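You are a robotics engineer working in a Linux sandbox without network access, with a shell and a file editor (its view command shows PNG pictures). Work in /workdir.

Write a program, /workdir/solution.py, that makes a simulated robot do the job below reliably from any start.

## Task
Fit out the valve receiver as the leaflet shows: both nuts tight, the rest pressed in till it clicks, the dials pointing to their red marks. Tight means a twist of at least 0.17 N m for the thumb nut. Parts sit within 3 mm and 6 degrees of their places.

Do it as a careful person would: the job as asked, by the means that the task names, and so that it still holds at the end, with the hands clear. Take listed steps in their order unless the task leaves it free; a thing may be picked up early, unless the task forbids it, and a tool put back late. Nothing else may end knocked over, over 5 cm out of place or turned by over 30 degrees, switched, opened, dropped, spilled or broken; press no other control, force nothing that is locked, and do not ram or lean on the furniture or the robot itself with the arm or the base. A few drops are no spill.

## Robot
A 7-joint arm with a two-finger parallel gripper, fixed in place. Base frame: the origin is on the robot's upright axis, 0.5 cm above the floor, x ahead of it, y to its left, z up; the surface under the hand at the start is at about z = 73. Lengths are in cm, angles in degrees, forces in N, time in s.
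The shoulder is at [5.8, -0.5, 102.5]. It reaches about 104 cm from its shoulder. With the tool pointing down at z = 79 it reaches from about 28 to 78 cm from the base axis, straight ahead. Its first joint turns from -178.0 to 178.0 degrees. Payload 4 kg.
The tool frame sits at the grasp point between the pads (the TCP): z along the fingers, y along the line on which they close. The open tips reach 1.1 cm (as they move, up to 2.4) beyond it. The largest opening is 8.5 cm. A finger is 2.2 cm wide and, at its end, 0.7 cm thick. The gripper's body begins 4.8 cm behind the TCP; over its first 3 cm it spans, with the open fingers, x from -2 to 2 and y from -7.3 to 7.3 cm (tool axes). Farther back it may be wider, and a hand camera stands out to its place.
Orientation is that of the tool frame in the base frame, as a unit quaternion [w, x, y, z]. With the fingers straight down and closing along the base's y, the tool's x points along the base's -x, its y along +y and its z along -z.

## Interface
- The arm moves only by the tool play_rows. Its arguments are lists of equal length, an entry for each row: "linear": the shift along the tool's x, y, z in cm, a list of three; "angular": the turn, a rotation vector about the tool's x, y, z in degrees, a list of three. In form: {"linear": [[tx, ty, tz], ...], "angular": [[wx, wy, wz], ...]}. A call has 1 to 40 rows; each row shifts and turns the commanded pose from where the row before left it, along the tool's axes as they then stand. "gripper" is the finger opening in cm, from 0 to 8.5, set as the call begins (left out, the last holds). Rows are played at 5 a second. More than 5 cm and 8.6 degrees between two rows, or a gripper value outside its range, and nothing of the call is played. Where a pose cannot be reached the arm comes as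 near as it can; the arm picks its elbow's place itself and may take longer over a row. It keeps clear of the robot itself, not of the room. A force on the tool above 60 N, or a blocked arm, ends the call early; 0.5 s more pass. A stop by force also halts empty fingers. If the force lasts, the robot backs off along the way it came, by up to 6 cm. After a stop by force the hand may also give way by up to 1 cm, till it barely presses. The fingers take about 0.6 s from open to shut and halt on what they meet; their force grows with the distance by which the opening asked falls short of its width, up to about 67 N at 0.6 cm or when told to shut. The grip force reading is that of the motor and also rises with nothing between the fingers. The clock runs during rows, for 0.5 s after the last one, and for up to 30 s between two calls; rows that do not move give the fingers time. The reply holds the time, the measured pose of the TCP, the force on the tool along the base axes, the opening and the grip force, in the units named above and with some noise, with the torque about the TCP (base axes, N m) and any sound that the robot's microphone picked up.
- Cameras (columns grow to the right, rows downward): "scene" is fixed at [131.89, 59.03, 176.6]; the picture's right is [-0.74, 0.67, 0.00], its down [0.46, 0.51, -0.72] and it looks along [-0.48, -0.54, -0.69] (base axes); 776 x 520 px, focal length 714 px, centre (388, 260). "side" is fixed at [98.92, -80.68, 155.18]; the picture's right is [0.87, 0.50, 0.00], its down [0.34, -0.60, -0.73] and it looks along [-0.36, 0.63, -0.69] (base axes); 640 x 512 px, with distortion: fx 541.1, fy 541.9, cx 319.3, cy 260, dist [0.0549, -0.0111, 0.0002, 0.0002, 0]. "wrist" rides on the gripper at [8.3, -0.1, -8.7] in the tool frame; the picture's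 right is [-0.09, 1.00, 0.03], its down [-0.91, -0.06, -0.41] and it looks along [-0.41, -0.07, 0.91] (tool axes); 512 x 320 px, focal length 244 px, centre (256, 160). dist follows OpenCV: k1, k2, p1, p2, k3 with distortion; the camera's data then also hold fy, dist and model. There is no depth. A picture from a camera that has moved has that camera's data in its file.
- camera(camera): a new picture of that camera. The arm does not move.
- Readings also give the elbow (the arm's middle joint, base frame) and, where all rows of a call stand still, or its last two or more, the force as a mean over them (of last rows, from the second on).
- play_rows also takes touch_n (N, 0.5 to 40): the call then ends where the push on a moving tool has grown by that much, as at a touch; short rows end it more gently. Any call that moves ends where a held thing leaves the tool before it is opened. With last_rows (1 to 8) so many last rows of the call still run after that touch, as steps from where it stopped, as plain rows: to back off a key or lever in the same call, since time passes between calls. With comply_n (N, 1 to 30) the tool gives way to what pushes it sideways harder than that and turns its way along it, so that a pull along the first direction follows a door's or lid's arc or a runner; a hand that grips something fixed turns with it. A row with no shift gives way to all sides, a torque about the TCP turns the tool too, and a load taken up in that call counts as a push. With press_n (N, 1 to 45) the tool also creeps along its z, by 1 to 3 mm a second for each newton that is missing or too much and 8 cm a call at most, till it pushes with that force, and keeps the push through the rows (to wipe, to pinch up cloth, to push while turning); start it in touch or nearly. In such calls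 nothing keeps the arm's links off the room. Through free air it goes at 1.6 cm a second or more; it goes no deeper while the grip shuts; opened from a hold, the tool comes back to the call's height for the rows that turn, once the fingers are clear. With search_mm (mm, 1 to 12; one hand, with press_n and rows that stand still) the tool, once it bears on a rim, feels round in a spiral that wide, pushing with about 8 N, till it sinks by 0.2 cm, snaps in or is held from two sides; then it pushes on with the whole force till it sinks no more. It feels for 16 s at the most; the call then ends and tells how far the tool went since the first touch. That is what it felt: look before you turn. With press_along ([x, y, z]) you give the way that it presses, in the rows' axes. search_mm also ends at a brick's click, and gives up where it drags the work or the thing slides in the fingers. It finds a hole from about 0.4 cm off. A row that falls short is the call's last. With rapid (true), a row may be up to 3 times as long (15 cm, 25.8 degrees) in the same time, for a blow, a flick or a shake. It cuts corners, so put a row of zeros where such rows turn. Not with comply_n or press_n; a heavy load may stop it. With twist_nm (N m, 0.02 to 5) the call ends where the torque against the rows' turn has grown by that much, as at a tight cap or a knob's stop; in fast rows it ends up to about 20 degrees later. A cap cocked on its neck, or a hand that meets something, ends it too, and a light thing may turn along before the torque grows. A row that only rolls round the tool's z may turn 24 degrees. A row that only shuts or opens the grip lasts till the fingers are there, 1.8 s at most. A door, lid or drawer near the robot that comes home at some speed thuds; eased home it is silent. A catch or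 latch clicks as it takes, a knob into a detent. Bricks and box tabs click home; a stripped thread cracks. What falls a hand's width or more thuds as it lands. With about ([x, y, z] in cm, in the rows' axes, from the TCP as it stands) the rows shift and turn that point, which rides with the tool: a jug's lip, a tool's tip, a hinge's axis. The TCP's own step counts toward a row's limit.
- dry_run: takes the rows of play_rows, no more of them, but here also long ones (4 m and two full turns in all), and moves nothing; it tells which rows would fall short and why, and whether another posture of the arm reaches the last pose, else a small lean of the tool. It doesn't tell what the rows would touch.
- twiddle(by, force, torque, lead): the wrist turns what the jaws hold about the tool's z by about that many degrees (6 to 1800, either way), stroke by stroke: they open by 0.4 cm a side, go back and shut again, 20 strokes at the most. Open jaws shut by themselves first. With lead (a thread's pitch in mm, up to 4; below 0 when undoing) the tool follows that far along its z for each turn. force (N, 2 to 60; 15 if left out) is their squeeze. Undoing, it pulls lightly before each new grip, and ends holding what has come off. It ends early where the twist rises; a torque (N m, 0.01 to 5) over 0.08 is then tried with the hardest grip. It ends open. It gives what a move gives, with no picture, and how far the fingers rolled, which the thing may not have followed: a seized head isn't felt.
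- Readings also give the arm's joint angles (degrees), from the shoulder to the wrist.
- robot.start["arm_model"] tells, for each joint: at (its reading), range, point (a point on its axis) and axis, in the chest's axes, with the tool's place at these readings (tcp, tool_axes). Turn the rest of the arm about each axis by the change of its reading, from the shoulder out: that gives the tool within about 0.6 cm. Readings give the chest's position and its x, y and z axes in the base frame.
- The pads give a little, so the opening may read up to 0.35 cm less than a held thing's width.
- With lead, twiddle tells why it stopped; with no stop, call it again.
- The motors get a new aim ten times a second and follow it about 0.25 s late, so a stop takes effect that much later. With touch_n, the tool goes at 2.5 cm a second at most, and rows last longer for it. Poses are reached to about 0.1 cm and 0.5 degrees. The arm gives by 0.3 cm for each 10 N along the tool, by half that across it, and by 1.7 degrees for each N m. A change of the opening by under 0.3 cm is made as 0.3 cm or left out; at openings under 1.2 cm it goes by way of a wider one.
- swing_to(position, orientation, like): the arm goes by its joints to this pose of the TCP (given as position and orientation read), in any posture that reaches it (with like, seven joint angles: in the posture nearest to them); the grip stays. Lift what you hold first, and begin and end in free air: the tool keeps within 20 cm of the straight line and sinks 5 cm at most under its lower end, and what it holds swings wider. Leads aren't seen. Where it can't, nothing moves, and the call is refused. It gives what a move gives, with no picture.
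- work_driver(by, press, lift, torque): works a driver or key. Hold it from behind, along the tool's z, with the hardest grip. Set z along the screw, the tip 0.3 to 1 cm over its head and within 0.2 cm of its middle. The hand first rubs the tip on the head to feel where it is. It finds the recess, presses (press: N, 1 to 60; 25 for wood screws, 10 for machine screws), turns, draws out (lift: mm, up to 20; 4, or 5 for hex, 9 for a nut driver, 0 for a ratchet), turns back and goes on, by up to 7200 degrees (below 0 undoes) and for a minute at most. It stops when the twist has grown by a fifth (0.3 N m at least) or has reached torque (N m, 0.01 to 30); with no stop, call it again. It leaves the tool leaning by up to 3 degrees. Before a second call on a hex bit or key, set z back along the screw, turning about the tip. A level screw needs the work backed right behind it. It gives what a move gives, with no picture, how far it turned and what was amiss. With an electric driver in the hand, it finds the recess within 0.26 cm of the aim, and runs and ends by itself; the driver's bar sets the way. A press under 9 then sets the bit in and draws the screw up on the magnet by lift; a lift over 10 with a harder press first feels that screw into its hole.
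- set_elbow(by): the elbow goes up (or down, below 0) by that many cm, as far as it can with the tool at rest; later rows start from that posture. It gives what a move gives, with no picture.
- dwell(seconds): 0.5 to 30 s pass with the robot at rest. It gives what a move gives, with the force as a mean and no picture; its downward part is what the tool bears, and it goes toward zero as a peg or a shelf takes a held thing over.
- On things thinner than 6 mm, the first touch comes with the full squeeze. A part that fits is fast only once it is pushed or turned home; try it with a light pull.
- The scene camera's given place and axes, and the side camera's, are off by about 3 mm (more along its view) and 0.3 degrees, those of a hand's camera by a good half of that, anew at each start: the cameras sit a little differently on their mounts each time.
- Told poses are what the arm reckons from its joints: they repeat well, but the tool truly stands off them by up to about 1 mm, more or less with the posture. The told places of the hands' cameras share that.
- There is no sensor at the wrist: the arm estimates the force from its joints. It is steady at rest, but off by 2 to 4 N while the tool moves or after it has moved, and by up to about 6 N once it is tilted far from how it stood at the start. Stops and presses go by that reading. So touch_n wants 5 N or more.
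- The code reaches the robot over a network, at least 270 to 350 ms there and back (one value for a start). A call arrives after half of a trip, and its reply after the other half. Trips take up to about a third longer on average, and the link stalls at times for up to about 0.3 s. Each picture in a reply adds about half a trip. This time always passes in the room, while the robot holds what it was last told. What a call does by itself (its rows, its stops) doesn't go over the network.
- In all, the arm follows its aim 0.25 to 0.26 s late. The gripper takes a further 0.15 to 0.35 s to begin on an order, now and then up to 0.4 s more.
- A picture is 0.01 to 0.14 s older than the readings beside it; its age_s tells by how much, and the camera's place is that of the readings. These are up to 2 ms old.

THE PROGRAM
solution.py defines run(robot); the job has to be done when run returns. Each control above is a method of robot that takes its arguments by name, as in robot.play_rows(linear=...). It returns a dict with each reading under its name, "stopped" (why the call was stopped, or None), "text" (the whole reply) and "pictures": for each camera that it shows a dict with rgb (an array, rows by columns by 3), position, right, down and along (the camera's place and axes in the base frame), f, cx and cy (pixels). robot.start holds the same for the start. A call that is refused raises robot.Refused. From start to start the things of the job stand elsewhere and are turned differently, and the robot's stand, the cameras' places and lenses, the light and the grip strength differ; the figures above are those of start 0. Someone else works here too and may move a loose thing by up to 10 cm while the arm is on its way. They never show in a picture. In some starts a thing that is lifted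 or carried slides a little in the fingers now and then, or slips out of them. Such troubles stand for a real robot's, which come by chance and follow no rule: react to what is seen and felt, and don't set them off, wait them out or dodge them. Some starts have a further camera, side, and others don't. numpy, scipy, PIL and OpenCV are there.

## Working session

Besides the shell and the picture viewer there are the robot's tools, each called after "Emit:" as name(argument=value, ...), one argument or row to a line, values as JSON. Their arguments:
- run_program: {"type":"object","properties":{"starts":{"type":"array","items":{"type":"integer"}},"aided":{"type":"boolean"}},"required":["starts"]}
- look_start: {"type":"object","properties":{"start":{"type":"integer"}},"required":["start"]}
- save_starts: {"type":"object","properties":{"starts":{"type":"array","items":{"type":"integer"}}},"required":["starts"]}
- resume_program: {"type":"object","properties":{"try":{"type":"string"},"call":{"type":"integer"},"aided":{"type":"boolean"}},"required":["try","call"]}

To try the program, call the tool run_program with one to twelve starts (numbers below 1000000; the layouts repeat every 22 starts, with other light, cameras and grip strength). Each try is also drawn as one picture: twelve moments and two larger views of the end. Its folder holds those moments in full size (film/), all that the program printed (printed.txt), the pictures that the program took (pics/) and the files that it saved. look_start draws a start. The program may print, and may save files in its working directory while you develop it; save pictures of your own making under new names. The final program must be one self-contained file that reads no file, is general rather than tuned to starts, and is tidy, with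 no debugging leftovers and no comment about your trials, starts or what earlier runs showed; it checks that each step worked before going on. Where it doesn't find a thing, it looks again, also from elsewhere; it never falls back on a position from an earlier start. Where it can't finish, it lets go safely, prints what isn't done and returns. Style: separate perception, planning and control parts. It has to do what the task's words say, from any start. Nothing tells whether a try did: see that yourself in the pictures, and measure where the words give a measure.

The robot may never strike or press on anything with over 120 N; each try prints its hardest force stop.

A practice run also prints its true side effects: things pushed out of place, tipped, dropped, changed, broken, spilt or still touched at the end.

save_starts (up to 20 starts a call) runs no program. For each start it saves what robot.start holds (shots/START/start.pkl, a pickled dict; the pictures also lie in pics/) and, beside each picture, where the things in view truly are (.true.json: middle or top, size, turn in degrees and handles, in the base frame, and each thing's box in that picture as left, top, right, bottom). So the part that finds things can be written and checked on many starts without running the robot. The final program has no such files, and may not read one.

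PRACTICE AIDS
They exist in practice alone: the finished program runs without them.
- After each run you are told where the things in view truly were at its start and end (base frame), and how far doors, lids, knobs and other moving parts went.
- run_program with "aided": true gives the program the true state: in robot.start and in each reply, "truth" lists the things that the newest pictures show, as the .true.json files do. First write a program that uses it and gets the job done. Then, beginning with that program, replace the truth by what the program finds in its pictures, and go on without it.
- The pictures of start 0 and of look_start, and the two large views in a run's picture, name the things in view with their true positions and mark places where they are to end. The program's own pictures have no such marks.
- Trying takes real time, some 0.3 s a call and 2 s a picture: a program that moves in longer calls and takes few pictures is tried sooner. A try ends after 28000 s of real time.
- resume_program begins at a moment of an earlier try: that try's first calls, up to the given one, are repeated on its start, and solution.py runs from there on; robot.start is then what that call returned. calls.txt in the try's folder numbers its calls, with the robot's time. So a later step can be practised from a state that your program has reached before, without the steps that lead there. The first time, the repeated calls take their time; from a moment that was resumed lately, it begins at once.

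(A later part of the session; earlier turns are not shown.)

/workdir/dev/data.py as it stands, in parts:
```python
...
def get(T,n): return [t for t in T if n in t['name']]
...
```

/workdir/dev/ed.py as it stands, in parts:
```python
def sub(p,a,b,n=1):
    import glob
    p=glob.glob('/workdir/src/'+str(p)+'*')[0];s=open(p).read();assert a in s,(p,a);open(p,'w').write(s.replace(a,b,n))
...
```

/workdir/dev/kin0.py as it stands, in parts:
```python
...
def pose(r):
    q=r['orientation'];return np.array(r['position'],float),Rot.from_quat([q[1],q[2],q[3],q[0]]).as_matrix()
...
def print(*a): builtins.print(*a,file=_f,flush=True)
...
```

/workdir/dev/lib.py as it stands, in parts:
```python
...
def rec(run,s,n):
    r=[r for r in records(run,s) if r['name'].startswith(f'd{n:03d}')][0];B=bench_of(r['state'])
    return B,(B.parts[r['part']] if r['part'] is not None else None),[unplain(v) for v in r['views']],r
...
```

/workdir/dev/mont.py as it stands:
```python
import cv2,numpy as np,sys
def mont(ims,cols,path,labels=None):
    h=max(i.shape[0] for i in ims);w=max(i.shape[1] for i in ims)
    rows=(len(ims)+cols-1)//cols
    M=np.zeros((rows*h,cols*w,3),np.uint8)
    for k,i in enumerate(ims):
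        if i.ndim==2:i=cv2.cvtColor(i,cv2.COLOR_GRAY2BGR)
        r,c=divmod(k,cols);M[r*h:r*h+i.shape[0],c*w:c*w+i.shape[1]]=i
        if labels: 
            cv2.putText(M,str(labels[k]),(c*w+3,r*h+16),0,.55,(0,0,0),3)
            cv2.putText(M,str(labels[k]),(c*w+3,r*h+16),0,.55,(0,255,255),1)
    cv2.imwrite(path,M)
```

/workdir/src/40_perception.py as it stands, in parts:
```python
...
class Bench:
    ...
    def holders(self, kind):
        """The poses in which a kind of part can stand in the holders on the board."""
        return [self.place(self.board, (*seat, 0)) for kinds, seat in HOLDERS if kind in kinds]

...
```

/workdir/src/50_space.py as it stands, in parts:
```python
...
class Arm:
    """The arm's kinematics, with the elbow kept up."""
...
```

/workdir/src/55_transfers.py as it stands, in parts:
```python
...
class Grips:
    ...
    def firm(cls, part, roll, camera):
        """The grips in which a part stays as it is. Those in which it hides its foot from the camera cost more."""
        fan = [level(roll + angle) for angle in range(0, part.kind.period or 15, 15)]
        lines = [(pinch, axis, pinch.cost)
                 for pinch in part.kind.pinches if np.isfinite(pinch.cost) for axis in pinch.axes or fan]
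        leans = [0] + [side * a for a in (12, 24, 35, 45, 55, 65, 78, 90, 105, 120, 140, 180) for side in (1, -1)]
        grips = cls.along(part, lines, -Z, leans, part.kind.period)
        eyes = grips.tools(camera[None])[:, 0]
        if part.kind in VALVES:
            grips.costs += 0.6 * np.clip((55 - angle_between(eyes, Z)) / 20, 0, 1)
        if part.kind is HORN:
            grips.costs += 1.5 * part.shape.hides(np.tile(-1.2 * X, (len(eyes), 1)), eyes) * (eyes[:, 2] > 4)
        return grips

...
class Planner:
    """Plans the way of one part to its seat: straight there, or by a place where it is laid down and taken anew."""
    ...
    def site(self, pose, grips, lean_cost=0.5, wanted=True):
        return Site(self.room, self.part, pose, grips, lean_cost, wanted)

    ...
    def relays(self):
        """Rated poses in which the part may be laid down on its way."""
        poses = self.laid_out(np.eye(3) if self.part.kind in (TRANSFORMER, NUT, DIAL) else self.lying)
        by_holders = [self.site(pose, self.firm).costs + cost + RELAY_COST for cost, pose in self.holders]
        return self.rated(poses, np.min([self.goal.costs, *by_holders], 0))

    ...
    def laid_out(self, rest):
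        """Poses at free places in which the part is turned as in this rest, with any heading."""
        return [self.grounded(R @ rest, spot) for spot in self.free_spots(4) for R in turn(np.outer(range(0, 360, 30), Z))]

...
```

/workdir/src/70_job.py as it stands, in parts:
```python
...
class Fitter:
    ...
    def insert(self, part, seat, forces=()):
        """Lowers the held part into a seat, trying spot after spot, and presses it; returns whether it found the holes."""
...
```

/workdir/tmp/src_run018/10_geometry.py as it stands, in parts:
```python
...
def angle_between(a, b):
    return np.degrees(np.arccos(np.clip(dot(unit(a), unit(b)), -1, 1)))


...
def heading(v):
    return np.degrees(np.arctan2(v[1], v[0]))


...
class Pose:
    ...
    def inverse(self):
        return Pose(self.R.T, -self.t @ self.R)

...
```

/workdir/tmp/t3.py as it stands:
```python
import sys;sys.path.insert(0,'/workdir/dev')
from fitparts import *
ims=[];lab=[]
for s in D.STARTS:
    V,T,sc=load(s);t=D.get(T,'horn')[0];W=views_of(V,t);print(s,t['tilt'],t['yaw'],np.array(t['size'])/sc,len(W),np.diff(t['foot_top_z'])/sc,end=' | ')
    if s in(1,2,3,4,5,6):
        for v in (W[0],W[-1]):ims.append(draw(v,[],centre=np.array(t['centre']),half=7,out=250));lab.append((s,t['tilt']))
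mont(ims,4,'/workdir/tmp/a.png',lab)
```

```bash
cd /workdir && cat src/20_models.py; cat dev/why.py dev/t3.py dev/t4.py
```

```text
# ======================================================================================
# What the hand, the cabinet and the parts look like
# ======================================================================================

# The ranges of hue, saturation and value in which each material shows.
ANY_HUE = (0, 360)
COLOURS = {
    "amber": [((27, 50), (0.55, 1), (0.5, 1))],
    "beech": [((22, 55), (0.2, 0.6), (0.4, 1))],
    "black": [((-20, 70), (0, 0.58), (0, 0.38)), (ANY_HUE, (0, 0.25), (0, 0.38)), (ANY_HUE, (0, 1), (0, 0.08))],
    "blue": [((206, 235), (0.35, 0.9), (0.3, 1))],
    "brass": [((25, 55), (0.6, 1), (0.25, 1)), ((30, 65), (0.25, 1), (0.8, 1)),
              (ANY_HUE, (0, 0.4), (0.98, 1))],
    "brown": [((0, 29), (0.45, 0.95), (0.12, 0.48))],
    "gold": [((33, 56), (0.55, 0.95), (0.4, 1))],
    "green": [((92, 145), (0.33, 0.8), (0.15, 0.85))],
    "maroon": [((-12, 18), (0.52, 1), (0.2, 0.78))],
    "mirror": [((-20, 70), (0, 0.6), (0, 0.26)), (ANY_HUE, (0, 0.25), (0, 0.35)), (ANY_HUE, (0, 1), (0, 0.15))],
    "orange": [((15, 40), (0.55, 1), (0.5, 1)), ((12, 30), (0.42, 1), (0.85, 1))],
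    "purple": [((250, 325), (0.2, 1), (0.1, 1))],
    "red": [((-12, 15), (0.6, 1), (0.35, 1))],
    "silver": [(ANY_HUE, (0, 0.18), (0.3, 1))],
    "steel": [(ANY_HUE, (0, 0.4), (0.22, 1))],
    "table": [((10, 62), (0.2, 0.85), (0.4, 1))],
    "teal": [((150, 202), (0.3, 0.85), (0.2, 0.9))],
    "walnut": [((10, 50), (0.3, 0.9), (0.1, 0.6))],
    "white": [(ANY_HUE, (0, 0.3), (0.5, 1))],
    "yellow": [((22, 45), (0.48, 0.88), (0.3, 0.9))],
}


def tip_reach(opening):
    """How far the finger tips stand beyond the TCP."""
    return np.sqrt(33.05 - (opening / 2 - 0.57) ** 2) - 3.3


def finger_blocks(opening):
    """Both fingers as boxes (low corner, high corner) in the tool frame."""
    side, tip = opening / 2, tip_reach(opening)
    one = np.array([[[-1.1, side, tip - 3.8], [1.1, side + 0.8, tip]],
                    [[-0.7, side, tip - 3.8], [0.7, side + 1.35, tip - 0.7]],
                    [[-1.35, side + 0.3, tip - 6.0], [1.35, side + 1.9, tip - 3.7]],
                    [[-1.35, side + 0.3, tip - 6.2], [1.35, side + 3.1, tip - 4.4]]])
    return np.concatenate([one, np.sort(one * [1, -1, 1], 1)])


def body_blocks(opening):
    """The rest of the hand: finger links, housing, cable box, wrist camera and the arm's own camera."""
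    side, tip = opening / 2, tip_reach(opening)
    blocks = [(-2, 2, side + 1.4, -8, tip - 4.6), (-1.4, 1.4, 0.55 * side + 5, -8, tip - 6.2),
              (-2, 2, 0.25 * side + 6.2, -10.5, -5.6), (-3.7, 3.7, 2.2, -17, -6.6), (-2.9, 2.9, 3.9, -17, -6.6),
              (-6.5, 0, 2.1, -13, -8), (0, 10.5, 2.0, -13.5, -7.6), (0, 7.3, 4.6, -19, -13.8)]
    return np.array([[[x0, -half, z0], [x1, half, z1]] for x0, x1, half, z0, z1 in blocks])


def pad_solids(opening):
    """The pads, each a rubber sheet on a plate with rounded tip corners."""
    outline = np.array([[1.1, -3.75], [1.1, -0.3], [1.0, -0.1], [0.8, 0], [-0.8, 0], [-1.0, -0.1],
                        [-1.1, -0.3], [-1.1, -3.75]]) + [0, tip_reach(opening)]
    rings = np.array([np.c_[outline, np.full(8, opening / 2 + depth)] for depth in (0, 0.12, 0.72)])
    return [Solid(rings @ np.c_[-side * X, Z, side * Y].T, ["black", "steel"]) for side in (1, -1)]


ONE_PIN = [(0, 0)]
TWO_PINS = [(-0.8, 0), (0.8, 0)]
FOUR_PINS = list(product((-0.6, 0.6), repeat=2))


def pins(pattern):
    return [lathe("steel", [(0.08, -1.0), (0.15, -0.8), (0.15, 0)], (x, y, 0)) for x, y in pattern]


def socket(material, size, x, y, pattern, bore):
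    return [box(material, (*size, 1.2), (x, y, 0))] + [disc("hole", bore, (x + a, y + b, 1.2)) for a, b in pattern]


def square_socket(material, side, height, x, y):
    return [box(material, (side, side, height), (x, y, 0)), box("hole", (1.24, 1.24, 0.004), (x, y, height))]


def cabinet_solids():
    solids = [box("black", (29.3, 15.35, 0.3), (0, 0, -0.3)), box("walnut", (29.9, 15.9, 5.0), (0, 0, -5.3))]
    for x in (-5.5, 0, 5.5):
        solids += socket("white", (3.26, 3.26), x, 5, FOUR_PINS, 0.17)
    for x, y in ((-2.8, 0.6), (2.8, 0.6), (-11.6, 6), (-11.6, 2)):
        solids += socket("white", (3.26, 1.66), x, y, TWO_PINS, 0.17)
    solids += socket("brass", (1.8, 1.8), 7.2, -4.4, ONE_PIN, 0.17) + square_socket("brass", 3.02, 1.7, -12, -2.8)
    for x in (-5.2, 1.8):
        solids += [lathe("brass", [(0.82, 0), (0.82, 0.2)], (x, -4.4, 0)),
                   lathe("brass", [(0.28, 0.2), (0.28, 1.4)], (x, -4.4, 0))]
    solids += [lathe("brass", [(0.25, 0), (0.25, 1.7)], (12, y, 0)) for y in (-5, 5)]
    return solids + [disc("brass", 0.26, (x, y, 0.08)) for x in (-14.1, 14.1) for y in (-7.1, 7.1)]


def board_solids():
    solids = [box("teal", (71.8, 23.5, 0.8), (0, 0, -0.8)), box("beech", (0.6, 1.8, 4.2), (25.35, 7.2, 0))]
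    for x in (-32.75, -26.05, -19.35):
        solids += socket("beech", (3, 3), x, 7, FOUR_PINS, 0.2)
    for x, y in ((-32.15, -6.8), (-25.75, -6.8), (-31.45, 0), (-21.95, 0)):
        solids += socket("beech", (3, 1.8), x, y, TWO_PINS, 0.2)
    solids += socket("beech", (1.6, 1.6), -19.45, -6.8, ONE_PIN, 0.2)
    return solids + square_socket("beech", 2.6, 1.5, 19.95, 7.2)


def leaflet_solids():
    return [box("white", (42, 0.1, 29.7), (0, 0, 0.3), turn(X * -30))]


def valve_solids(colour):
    profile = [(1.3, 0), (1.3, 2.15), (1.38, 2.7), (1.8, 4.6), (1.75, 5.58), (1.53, 6.3), (0.99, 7.05), (0.25, 7.45)]
    return [lathe(["brown"] + [colour] * 3 + ["mirror"] * 3, profile)] + pins(FOUR_PINS)


def coil_solids(colour, radius):
    ring = lathe(colour, [(radius, -0.7), (radius, 0.7)], (0, 0, radius + 1), turn(X * 90), 32)
    eyes = [disc("hole", radius - 1.25, (0, -0.7 * side, radius + 1), turn(X * 90 * side)) for side in (1, -1)]
    return [ring, box("brown", (2.9, 1.4, 1.25))] + eyes + pins(TWO_PINS)


def condenser_solids():
    def ring(x, y, bevel, z):
        half = np.array([[x, y - bevel, z], [x - bevel, y, z], [bevel - x, y, z], [-x, y - bevel, z]])
        return np.vstack([half, half * [-1, -1, 1]])

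    rings = [ring(1.24, 0.55, 0.01, 0), ring(1.38, 0.69, 0.14, 0.14), ring(1.38, 0.69, 0.14, 2.45), ring(1.24, 0.55, 0.01, 2.59)]
    return [Solid(rings, "blue")] + pins(TWO_PINS)


def pilot_solids():
    profile = [(0.7, 0), (0.7, 1.27), (0.8, 1.86), (0.6, 2.55), (0.25, 2.77)]
    return [lathe(["brass"] + ["amber"] * 3, profile)] + pins(ONE_PIN)


def nut_solids():
    return [lathe("brass", [(0.75, 0), (0.75, 0.5), (1.21, 0.63), (1.21, 1.78)]),
            disc("hole", 0.22, (0, 0, 1.78)), disc("hole", 0.22, (0, 0, 0), turn(X * 180))]


def dial_solids():
    return [lathe("brown", [(2.48, 0), (2.48, 0.12), (1.35, 0.5), (1.15, 2.12)], sides=32),
            box("white", (1.15, 0.27, 0.004), (0.54, 0, 2.17)),
            box("white", (1.05, 0.27, 0.004), (1.98, 0, 0.45), turn(Y * 10))]


def transformer_solids():
    return [box("steel", (2.6, 12.38, 0.36)), box("black", (4.12, 1.74, 3.82), (0, 0, 0.36)),
            box("yellow", (2.74, 3.14, 2.05), (0, 0, 1.26))] + [disc("hole", 0.28, (0, y, 0.36)) for y in (-5, 5)]


def horn_solids():
    """The horn's mouth opens along +x; each station is (x, z, bend, radius)."""
    stations = [(0, 1.4, 0, 0.71), (0, 3, 2, 0.71), (0.18, 4.3, 20, 0.81), (0.76, 5.35, 45, 0.93),
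                (1.45, 5.83, 60, 1.09), (2.4, 6.13, 72, 1.36), (3.6, 6.24, 86, 1.89), (4.5, 6.27, 90, 2.51),
                (5.3, 6.27, 90, 3.72), (5.41, 6.27, 90, 3.87), (5.52, 6.27, 90, 3.9), (5.53, 6.27, 90, 3.8)]
    rings = [Pose(turn(Y * bend), (x, 0, z))(circle(radius, 24)) for x, z, bend, radius in stations]
    neck = Solid(rings, ["maroon"] * 8 + ["brass"] * 2 + ["maroon"])
    return [neck, lathe("brass", [(1.08, 0), (1.08, 1.4)]), box("brass", (1.14, 1.14, 1.35), (0, 0, -1.35))]


@dataclass
class Pinch:
    """A place where the pads can hold a part, and the lines along which they get a firm hold there."""
    point: np.ndarray
    axes: list = None     # None for any line across a round part
    cost: float = 0.0     # infinite where the hold is only good enough for moving the part


@dataclass(eq=False)
class Kind:
    """A sort of part. Its frame has z up when it is fitted, and its origin where it meets its seat."""
    name: str
    solids: list
    cues: list        # the materials that give it away
    period: int       # the turn about z that leaves it the same; 0 for any
    rests: list       # turns from upright into the ways it may lie
    twins: list       # turns about its body's middle that leave it looking much the same
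    pinches: list
    depth: float = 1.0    # how far it goes into or onto its seat
    play: float = 2.0     # by how much it may be turned and still go in; 0 where its turn does not matter

    @property
    def is_round(self):
        return all(pinch.axes is None for pinch in self.pinches)


def valve(colour):
    return Kind(f"{colour} valve", valve_solids(colour), [colour, "mirror"], 90, [X * 82],
                [Z * a for a in range(-36, 46, 9) if a], [Pinch(Z * 4.9), Pinch(Z * 1.2, None, 1.0)], play=3)


def coil(colour, radius):
    return Kind(f"{colour} coil", coil_solids(colour, radius), [colour], 180, [X * 90, Y * 80], [],
                [Pinch(Z * 2 * radius, [Y]), Pinch(np.array([radius - 1, 0, radius + 1.5]), [Y], 1.2),
                 Pinch(Z * (radius + 1), [X], 0.3),
                 Pinch(Z * (radius + 1), [turn(Y * a) @ X for a in (-20, 20)], 1.0)])


TRANSFORMER = Kind("transformer", transformer_solids(), ["black", "yellow"], 180, [Y * 90, X * 38], [],
                   [Pinch(Z * 3.0, [X]), Pinch(Z * 2.5, [Y], 0.2)], 1.7, 1)
NUT = Kind("thumb nut", nut_solids(), ["brass"], 0, [X * 90], [X * 180], [Pinch(Z * 1.3)], 1.3, 0)
CONDENSER = Kind("condenser", condenser_solids(), ["blue"], 180, [X * 90, Y * 90, X * 180],
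                 [Y * 90, Y * 180, Y * 270], [Pinch(Z * 1.6, [X, Y])])
DIAL = Kind("dial", dial_solids(), ["brown"], 360, [X * 123, X * 180], [Z * a for a in range(12, 360, 12)],
            [Pinch(Z * 1.75), Pinch(Z * 0.06, None, np.inf)], 1.2, 0)
PILOT = Kind("pilot light", pilot_solids(), ["amber"], 0, [X * 88], [X * 180], [Pinch(Z * 1.5)], 1.0, 0)
HORN = Kind("horn", horn_solids(), ["maroon"], 360,
            [Y * 90] + [turn_vector(turn(X * 75 * side) @ turn(Z * 15 * side)) for side in (1, -1)], [],
            [Pinch(Z * 0.9), Pinch(Z * 3.0, None, 0.5), Pinch(np.array([0.4, 0, 5.0]), [Y], np.inf),
             Pinch(np.array([5.4, 0, 6.27]), [turn(X * a) @ Y for a in range(0, 180, 15)], np.inf)], 1.4)
ORANGE_COIL, GREEN_COIL = coil("orange", 2.1), coil("green", 2.7)
VALVES = RED_VALVE, GOLD_VALVE, SILVER_VALVE = valve("red"), valve("gold"), valve("silver")

# The leaflet's steps in order; for each part its seat (x, y, z, turn) on the cabinet.
STEPS = [
    [(TRANSFORMER, (12, 0, 0, 0))],
    [(NUT, (12, 5, 0.4, 0)), (NUT, (12, -5, 0.4, 0))],
    [(CONDENSER, (-2.8, 0.6, 1.2, 0)), (CONDENSER, (2.8, 0.6, 1.2, 0))],
    [(DIAL, (-5.2, -4.4, 0.2, 90)), (DIAL, (1.8, -4.4, 0.2, 90))],
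    [(PILOT, (7.2, -4.4, 1.2, 0))],
    [(ORANGE_COIL, (-11.6, 2, 1.2, 0)), (GREEN_COIL, (-11.6, 6, 1.2, 0))],
    [(GOLD_VALVE, (0, 5, 1.2, 0)), (RED_VALVE, (-5.5, 5, 1.2, 0)), (SILVER_VALVE, (5.5, 5, 1.2, 0))],
    [(HORN, (-12, -2.8, 1.85, -90))],
]

# The holders on the board in which parts can stand: which kinds they take, and their seats.
HOLDERS = [
    *[(VALVES, (x, 7, 1.2)) for x in (-32.75, -26.05, -19.35)],
    *[((CONDENSER, ORANGE_COIL, GREEN_COIL), (x, y, 1.2))
      for x, y in ((-32.15, -6.8), (-25.75, -6.8), (-31.45, 0), (-21.95, 0))],
    ((PILOT,), (-19.45, -6.8, 1.2)),
    ((HORN,), (19.95, 7.2, 1.63)),
]
from lib import *
from collections import defaultdict
import lib;lib._DBG['file']=sys.stdout
for a in sys.argv[1:]:
    run,s,n=map(int,a.replace(':','_').split('_'))
    B,p,V,r=rec(run,s,n);arm=Arm({'chest position':r['state']['shoulder']-6*X})
    P=Planner(arm,np.array([8.3,0,-8.7]),B,p);G=P.firm;src=P.site(p.pose,G)
    d=B.seat(p).inverse(arm.shoulder)
    print('==',a,p.kind.name,'seat %.0f h%.0f'%(norm(d[:2]),heading(d)),'src dist %.0f'%norm((p.middle-arm.shoulder)[:2]),'up',p.pose.R[2],'on board',B.board.inverse(p.middle).round(1),'cab',B.cabinet.inverse(p.middle).round(1),'relay %.1f'%P.relays[0][0])
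    for name,S in(('goal',P.goal),('src',src)):
        g=defaultdict(dict)
        for i in np.flatnonzero(np.isfinite(S.all_costs)):
            ax=S.pose.R.T@S.tools.R[i][:,2];lean=round(angle_between(ax,-Z));h=round(heading(-ax)/30)*30%360 if lean%180 else 0
            g[lean][h]=min(g[lean].get(h,99),S.all_costs[i]+G.costs[i%len(G.costs)])
        print(name,' | '.join(f'L{k}: '+','.join(f'{h}({c:.1f})' for h,c in sorted(v.items())) for k,v in sorted(g.items())))
    T=P.taking();print('plan','direct' if T.direct else 'relay',T.cost)
from lib import *
for n in (32,52,101):
    B,p,V,r=rec(18,0,n);arm=Arm({'chest position':r['state']['shoulder']-6*X})
    P=Planner(arm,np.array([8.3,0,-8.7]),B,p)
    body = p.shape.cloud[p.shape.cloud[:, 2] > 0.3]
    for h in B.holders(p.kind):
        S=P.site(h,P.firm)
        cl=np.abs(P.firm.tools.R[:,1,1])>.9
        print(n,B.board.inverse(h.t).round(1),'dist %.0f'%norm((h.t-arm.shoulder)[:2]),'gap %.2f'%P.room.close_up(h.t).gaps(h(body),.1),'to goal %.1f'%S.best(P.goal.costs).cost,'closing Y %.1f X %.1f'%(S.costs[cl].min(),S.costs[~cl].min()))
    print([(q.kind.name,q.pose and B.board.inverse(q.middle).round(0)) for q in B.parts if not q.seated])
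print(B.board.inverse(arm.shoulder))
from lib import *
import time
for s,n,c,h in ((17,82,(60,-12,75),28),(17,83,None,(64,40)),(17,160,None,(64,40)),(8,141,(57,31,75),28),(8,142,None,(64,40))):
    B,p,V,r=rec(18,s,n);t=time.time();p.pose=None
    B.find_parts(B.lost,V,np.array(c) if c else B.board.t,h,False,p.kind)
    T=[t for t in r['truth'] if key_of(p.kind) in t['name']] if isinstance(r['truth'],list) else [t for k,t in r['truth'].items() if key_of(p.kind) in str(k)]
    print(s,n,'q %.2f'%p.quality,p.pose and (p.middle,angle_between(p.pose.axis,Z)),[(t['centre'],t['tilt']) for t in T],'%.0fs'%(time.time()-t))
    if p.pose:
        arm=Arm({'chest position':r['state']['shoulder']-6*X});T=Planner(arm,np.array([8.3,0,-8.7]),B,p).taking();print('  plan',T.direct,T.cost)
```

```bash
cd /workdir/dev && python why.py 18_0:52 18_0:101; python t3.py
```

```text
== 18_0:52 condenser seat 73 h172 src dist 59 up [ 0.  1. -0.] on board [25.9 -7.   0.7] cab [-11.   24.2  -4.9] relay inf
goal L12: 180(0.2) | L24: 180(0.2) | L35: 180(1.0) | L45: 180(2.1) | L55: 180(2.9)
src L65: 90(1.3) | L78: 90(1.0) | L90: 90(0.6) | L105: 90(1.1) | L120: 90(4.1)
   relay inf None None True
   relay inf None None False
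   relay inf None None True
   relay inf None None False
plan relay 0.6317500001200977
== 18_0:101 condenser seat 73 h173 src dist 49 up [ 0.01 -1.   -0.04] on board [-5.9  6.1  0.7] cab [-23.2  -8.4  -5.7] relay inf
goal L12: 180(0.0) | L24: 180(0.2) | L35: 180(1.0) | L45: 180(2.3) | L55: 180(2.9)
src L35: 270(6.3) | L45: 270(1.8) | L55: 270(1.5) | L65: 270(1.3) | L78: 270(1.1) | L90: 270(0.6) | L105: 270(1.0) | L120: 270(1.3) | L140: 270(1.7)
   relay inf None None True
   relay inf None None False
   relay inf None None True
   relay inf None None False
plan relay 0.6336013556580434
32 [-31.7  -6.7   1.2] dist 73 gap 0.30 to goal 0.7 closing Y 0.0 X 0.0
32 [-25.4  -6.7   1.2] dist 70 gap 0.30 to goal 0.2 closing Y 0.0 X 0.0
32 [-31.    0.    1.2] dist 68 gap -6.05 to goal inf closing Y inf X inf
32 [-21.6   0.    1.2] dist 62 gap 0.30 to goal 0.2 closing Y 0.0 X 0.0
[('condenser', array([-34.,  -3.,   1.])), ('condenser', array([-31.,  10.,   1.])), ('dial', array([35., -8.,  1.])), ('dial', array([13., -7.,  1.])), ('pilot light', array([-23.,  11.,   1.])), ('orange coil', array([-17.,  -2.,   1.])), ('green coil', array([-31.,  -0.,   4.])), ('gold valve', array([-53., -12.,   1.])), ('red valve', array([-38.,  12.,   1.])), ('silver valve', array([-18.,  11.,   2.])), ('horn', array([20.,  2.,  3.]))]
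52 [-31.7  -6.7   1.2] dist 73 gap 0.30 to goal 0.7 closing Y 0.0 X 0.0
52 [-25.4  -6.7   1.2] dist 70 gap 0.30 to goal 0.2 closing Y 0.0 X 0.0
52 [-31.    0.    1.2] dist 68 gap -6.04 to goal inf closing Y inf X inf
52 [-21.6  -0.    1.2] dist 62 gap 0.30 to goal 0.2 closing Y 0.0 X 0.0
[('condenser', array([26., -7.,  1.])), ('dial', array([35., -8.,  1.])), ('dial', array([13., -7.,  1.])), ('pilot light', array([-23.,  11.,   1.])), ('orange coil', array([-17.,  -2.,   1.])), ('green coil', array([-31.,   0.,   4.])), ('gold valve', array([-53., -12.,   1.])), ('red valve', array([-39.,  12.,   1.])), ('silver valve', array([-18.,  12.,   2.])), ('horn', array([20.,  3.,  3.]))]
101 [-31.7  -6.7   1.2] dist 74 gap 0.30 to goal 0.7 closing Y 0.0 X 0.0
101 [-25.4  -6.7   1.2] dist 70 gap 0.30 to goal 0.2 closing Y 0.0 X 0.0
101 [-31.    0.    1.2] dist 68 gap -6.09 to goal inf closing Y inf X inf
101 [-21.6   0.    1.2] dist 62 gap 0.30 to goal 0.2 closing Y 0.0 X 0.0
[('condenser', array([-6.,  6.,  1.])), ('dial', array([35., -8.,  1.])), ('dial', array([13., -7.,  1.])), ('pilot light', array([-23.,  11.,   1.])), ('orange coil', array([-17.,  -2.,   1.])), ('green coil', array([-31.,   0.,   4.])), ('gold valve', array([-53., -12.,   1.])), ('red valve', array([-38.,  12.,   1.])), ('silver valve', array([-18.,  11.,   2.])), ('horn', array([20.,  3.,  3.]))]
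[14.4  50.57 28.7 ]
```

```bash
cd /workdir && python dev/brief.py 18_0 | cut -c1-260 | head -50
```

```text
transformer#1 c91 t154: CAB(-0.3 0.3 -0.2 0.3 s0.32); d003 q0.91; direct 0.8/24; S0.5/22; REFUSED; CAB(0.3 -0.5 -0.2 -0.2 s0.55); P1; no[0.07 -0.03 0.66]; d009
transformer#2 c131 t243: CAB(-0.1 -0.0 0.1 0.1 s0.52); d010 q0.94; !in seat [0.03 -0.04 0.12];
thumb nut#1 c138 t256: d011 q0.91; direct 1.4/19; S1.6/19; P1; no[-0.01 -0.03 0.78]; d017
thumb nut#2 c166 t322: d018 q0.88; !in seat [0.05 -0.01 0.66]; stroke 4.9 75/22; NUT 34x sum 2445 last [(75, -0.08), (75, 0.21), (40, 0.06)]; TROUBLE it is not between the fingers;
thumb nut#3 c355 t722: CAB(0.4 -0.1 -0.1 -0.7 s0.4); d019 q0.94; !in seat [0.06 0.01 0.14]; stroke 5.4 75/22; NUT 6x sum 120 last [(10, 0.57), (5, -0.26), (8, 0.48)]; d020
thumb nut#1 c411 t820: d021 q0.86; direct 1.9/19; S2.2/26; P1; no[-0.03 -0.01 0.65]; d027
thumb nut#2 c439 t888: d028 q0.68; !in seat [0.12 -0.06 0.52]; stroke 5.6 60/21; NUT 45x sum 2542 last [(25, 0.35), (10, -0.01), (17, 0.1)]; TROUBLE it is not between the fingers;
thumb nut#3 c680 t1361: CAB(0.6 0.0 -0.1 0.3 s0.41); d029 q0.77; !in seat [0.07 0.08 0.12]; stroke 6.8 45/22; NUT 3x sum 12 last [(4, 0.74), (4, 0.69), (4, 1.03)]; d030
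condenser#1 c719 t1425: d031 q0.61; TROUBLE there is no way to take it;
condenser#1 c726 t1439: d032 q0.80; relay 2.6/0; SLID; L0.0 anyhow; HEARD thud;
condenser#2 c745 t1490: d035s q0.56; d036 q0.86; relay 0.6/0; L0.2 anyhow;
condenser#3 c774 t1561: d039 q0.92; relay 0.8/0; L0.0 anyhow;
condenser#4 c797 t1629: d042 q0.88; relay 7.1/14; L1.1;
condenser#5 c820 t1695: d045 q1.01; direct 2.8/45; S2.1/46; REFUSED; P2(h0.07 [-0.23 -0.04 0.]); CLICK; d051
condenser#4 c854 t1769: d052 q0.89; relay 0.6/0; L0.3 anyhow;
condenser#5 c877 t1821: d055 q0.90; relay 0.6/0; L0.5 anyhow;
condenser#6 c900 t1878: CAB(-0.0 0.4 0.1 0.3 s0.35); d058 q0.96; relay 0.6/0; L0.3 anyhow;
condenser#7 c923 t1932: CAB(-0.0 -0.5 -0.2 -0.2 s0.4); d061 q0.84; relay 0.9/0; L0.2 anyhow;
condenser#8 c946 t1997: d064 q0.95; relay 0.8/0; L0.5 anyhow;
condenser#9 c970 t2054: CAB(-0.2 0.4 0.1 0.6 s0.35); d067 q1.01; relay 1.1/0; L0.3 anyhow;
condenser#10 c993 t2108: d070 q0.95; relay 0.9/0; L0.5 anyhow;
condenser#11 c1016 t2155: CAB(0.3 -0.1 -0.0 -0.8 s0.32); d073 q0.92; relay 1.2/0; L0.4 anyhow;
condenser#12 c1039 t2207: d076 q0.94; relay 1.0/0; L0.2 anyhow;
condenser#13 c1062 t2257: d079 q0.95; relay 0.6/0; L0.4 anyhow;
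condenser#14 c1085 t2309: d082 q0.91; relay 5.2/55; TROUBLE no clear way for the arm;
condenser#15 c1098 t2333: d083 q1.00; relay 6.0/55; L0.8 anyhow; REFUSED;
condenser#16 c1123 t2404: d086 q0.86; relay 4.7/55; L1.2 anyhow;
condenser#17 c1148 t2467: d089 q0.97; relay 0.2/0; L0.5 anyhow;
condenser#18 c1171 t2520: d092 q0.88; relay 0.9/0; L0.0 anyhow;
condenser#19 c1194 t2572: d095 q0.88; relay 0.6/0; L0.3 anyhow;
condenser#20 c1217 t2620: d098 q0.98; relay 0.9/0; L0.4 anyhow;
condenser#21 c1240 t2678: d101 q1.01; relay 0.7/3; L0.6 anyhow;
dial#1 c1263 t2730: d104 q1.22; direct 0.1/0; S0.1/1; CAB(-0.1 -0.4 -0.2 0.6 s0.48); P1; CLICK20; d109
dial#2 c1294 t2802: !dial error -0.2;
dial#1 c1302 t2816: d111 q1.09; direct 0.2/12; S0.2/11; P1; CLICK12; d116
dial#2 c1334 t2893: !dial error -0.1;
pilot light#1 c1340 t2906: d118 q0.54; direct 2.5/37; S1.7/45; REFUSED; P2(h0.09 [-0.33 0.01 0.]); CLICK20; d124
orange coil#1 c1377 t2992: d125 q0.81; direct 4.0/12; S4.0/79; P1; CLICK40; d130
green coil#1 c1410 t3068: d131 q0.95; direct 0.1/0; S0.1/3; P1; CLICK30; d136
gold valve#1 c1444 t3146: d137 q0.84; relay 5.2/35; L0.1;
gold valve#2 c1471 t3219: d140 q0.90; direct 1.3/50; S0.7/33; REFUSED; P1; CLICK30; CAB(0.1 -0.0 0.0 -1.8 s0.61); d145
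red valve#1 c1507 t3299: d146 q0.76; relay 2.5/4; L0.0;
red valve#2 c1534 t3373: d149 q0.78; direct 2.3/40; S1.9/42; P1; CLICK; d154
silver valve#1 c1566 t3446: CAB(-0.3 -0.2 -0.1 -0.4 s0.43); d155 q0.85; relay 4.3/41; L0.5; CAB(-0.1 -0.2 0.1 -0.1 s0.26); CAB(0.0 0.1 0.1 -0.0 s0.23); P9(h0.12 [-0.19 0.08 4.]);
silver valve#2 c1625 t3616: d161 q0.77; direct 0.6/12; S0.7/10; CAB(0.2 0.6 0.1 0.1 s0.53); P5(h0.12 [-0.16 -0.04 3.]); CLICK30; d167
horn#1 c1667 t3726: d168 q0.74; relay 3.8/24; L0.1;
horn#2 c1691 t3791: d171 q0.87; direct 2.7/66; S1.7/26; P1; CLICK; d176
```

```bash
cd /workdir/dev && cat > t3.py <<'EOF'
from lib import *
from collections import defaultdict
for n in (52,):
    B,p,V,r=rec(18,0,n);arm=Arm({'chest position':r['state']['shoulder']-6*X})
    P=Planner(arm,np.array([8.3,0,-8.7]),B,p);G=P.firm
    def desc(S):
        g=defaultdict(dict)
        for i in np.flatnonzero(np.isfinite(S.all_costs)):
            ax=S.pose.R.T@S.tools.R[i][:,2];lean=round(angle_between(ax,-Z));h=round(heading(-ax)/30)*30%360 if lean%180 else 0
            g[lean][h]=min(g[lean].get(h,99),S.all_costs[i]+G.costs[i%len(G.costs)])
        return ' | '.join(f'L{k}: '+','.join(f'{h}({c:.1f})' for h,c in sorted(v.items())) for k,v in sorted(g.items()))
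    for h in B.holders(p.kind):
        S=P.site(h,P.firm)
        print(B.board.inverse(h.t).round(1),desc(S))
    print(P.holders)
    print(P.relays[:3])
    print(len(P.laid_out(P.lying)))
EOF
python t3.py
```

```text
[-31.7  -6.7   1.2] L12: 0(0.7),90(0.1) | L24: 0(0.8),90(0.3) | L35: 0(1.1),90(1.6) | L45: 0(1.1) | L55: 0(1.3) | L65: 0(2.4)
[-25.4  -6.7   1.2] L0: 0(0.0) | L12: 0(0.1),90(0.1) | L24: 0(0.3),90(0.3) | L35: 0(0.6),90(1.3) | L45: 0(0.8) | L55: 0(1.1) | L65: 0(2.1)
[-31.    0.    1.2] 
[-21.6  -0.    1.2] L0: 0(0.0) | L12: 0(0.1),90(0.1),180(0.1),270(0.1) | L24: 0(0.3),90(0.3),180(0.3),270(4.7) | L35: 0(0.6),90(0.6) | L45: 0(0.8) | L55: 0(1.9)
[(1.6947746920292313, <lib.Pose object at 0x7f54255345f0>), (1.6950401127709804, <lib.Pose object at 0x7f5425534230>), (2.2147901127709804, <lib.Pose object at 0x7f5425534c50>)]
[(inf, <lib.Pose object at 0x7f5425536390>), (inf, <lib.Pose object at 0x7f5425535b50>), (inf, <lib.Pose object at 0x7f5425536a50>)]
48
```

```bash
cd /workdir && cat dev/ed.py && python - <<'EOF'
import sys; sys.path.insert(0,'dev')
from ed import *
sub('55','(12, 24, 35, 45, 55, 65, 78, 90, 105, 120, 140, 180)','(12, 24, 33, 40, 46, 55, 65, 78, 90, 105, 120, 140, 180)')
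EOF
cd dev; python t3.py;  python why.py 18_0:52 18_0:101
```

```text
def sub(p,a,b,n=1):
    import glob
    p=glob.glob('/workdir/src/'+str(p)+'*')[0];s=open(p).read();assert a in s,(p,a);open(p,'w').write(s.replace(a,b,n))
def between(p,a,b,new):
    """replace from the start of a up to (not including) b; b None = end of file"""
    import glob
    p=glob.glob('/workdir/src/'+str(p)+'*')[0];s=open(p).read();i=s.index(a);j=len(s) if b is None else s.index(b,i+1);open(p,'w').write(s[:i]+new+s[j:])
[-31.7  -6.7   1.2] L12: 0(0.7),90(0.1) | L24: 0(0.8),90(0.3) | L33: 0(0.9),90(1.3) | L40: 0(1.0) | L46: 0(0.9) | L55: 0(1.3) | L65: 0(2.4)
[-25.4  -6.7   1.2] L0: 0(0.0) | L12: 0(0.1),90(0.1) | L24: 0(0.3),90(0.3) | L33: 0(0.5),90(1.0) | L40: 0(0.7),90(2.2) | L46: 0(0.9) | L55: 0(1.1) | L65: 0(2.1)
[-31.    0.    1.2] 
[-21.6  -0.    1.2] L0: 0(0.0) | L12: 0(0.1),90(0.1),180(0.1),270(0.1) | L24: 0(0.3),90(0.3),180(0.3),270(4.7) | L33: 0(0.5),90(0.5) | L40: 0(0.7),90(0.7) | L46: 0(0.9) | L55: 0(1.9)
[(1.6947746920292313, <lib.Pose object at 0x7feb222a06b0>), (1.6950401127709804, <lib.Pose object at 0x7feb222a0950>), (2.2147901127709804, <lib.Pose object at 0x7feb222a0050>)]
[(5.781163695722359, <lib.Pose object at 0x7feb222a2f90>), (5.805007293984305, <lib.Pose object at 0x7feb222a3950>), (6.581148436933297, <lib.Pose object at 0x7feb222b93d0>)]
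48
== 18_0:52 condenser seat 73 h172 src dist 59 up [ 0.  1. -0.] on board [25.9 -7.   0.7] cab [-11.   24.2  -4.9] relay 5.8
goal L12: 180(0.2) | L24: 180(0.2) | L33: 180(0.8) | L40: 180(1.6) | L46: 180(2.3) | L55: 180(2.9)
src L65: 90(1.3) | L78: 90(1.0) | L90: 90(0.6) | L105: 90(1.1) | L120: 90(4.1)
   relay 6.1 [ 50.72 -20.79  74.52] [0. 1. 0.] True
   relay 6.1 None None False
plan relay 7.097038695782408
== 18_0:101 condenser seat 73 h173 src dist 49 up [ 0.01 -1.   -0.04] on board [-5.9  6.1  0.7] cab [-23.2  -8.4  -5.7] relay 5.8
goal L12: 180(0.0) | L24: 180(0.2) | L33: 180(0.7) | L40: 180(1.7) | L46: 180(4.8) | L55: 180(2.9)
src L40: 270(2.0) | L46: 270(1.8) | L55: 270(1.5) | L65: 270(1.3) | L78: 270(1.1) | L90: 270(0.6) | L105: 270(1.0) | L120: 270(1.3) | L140: 270(1.7)
   relay 6.1 [ 50.67 -20.96  74.47] [0. 1. 0.] True
   relay 6.1 None None False
plan relay 7.097516188946393
```

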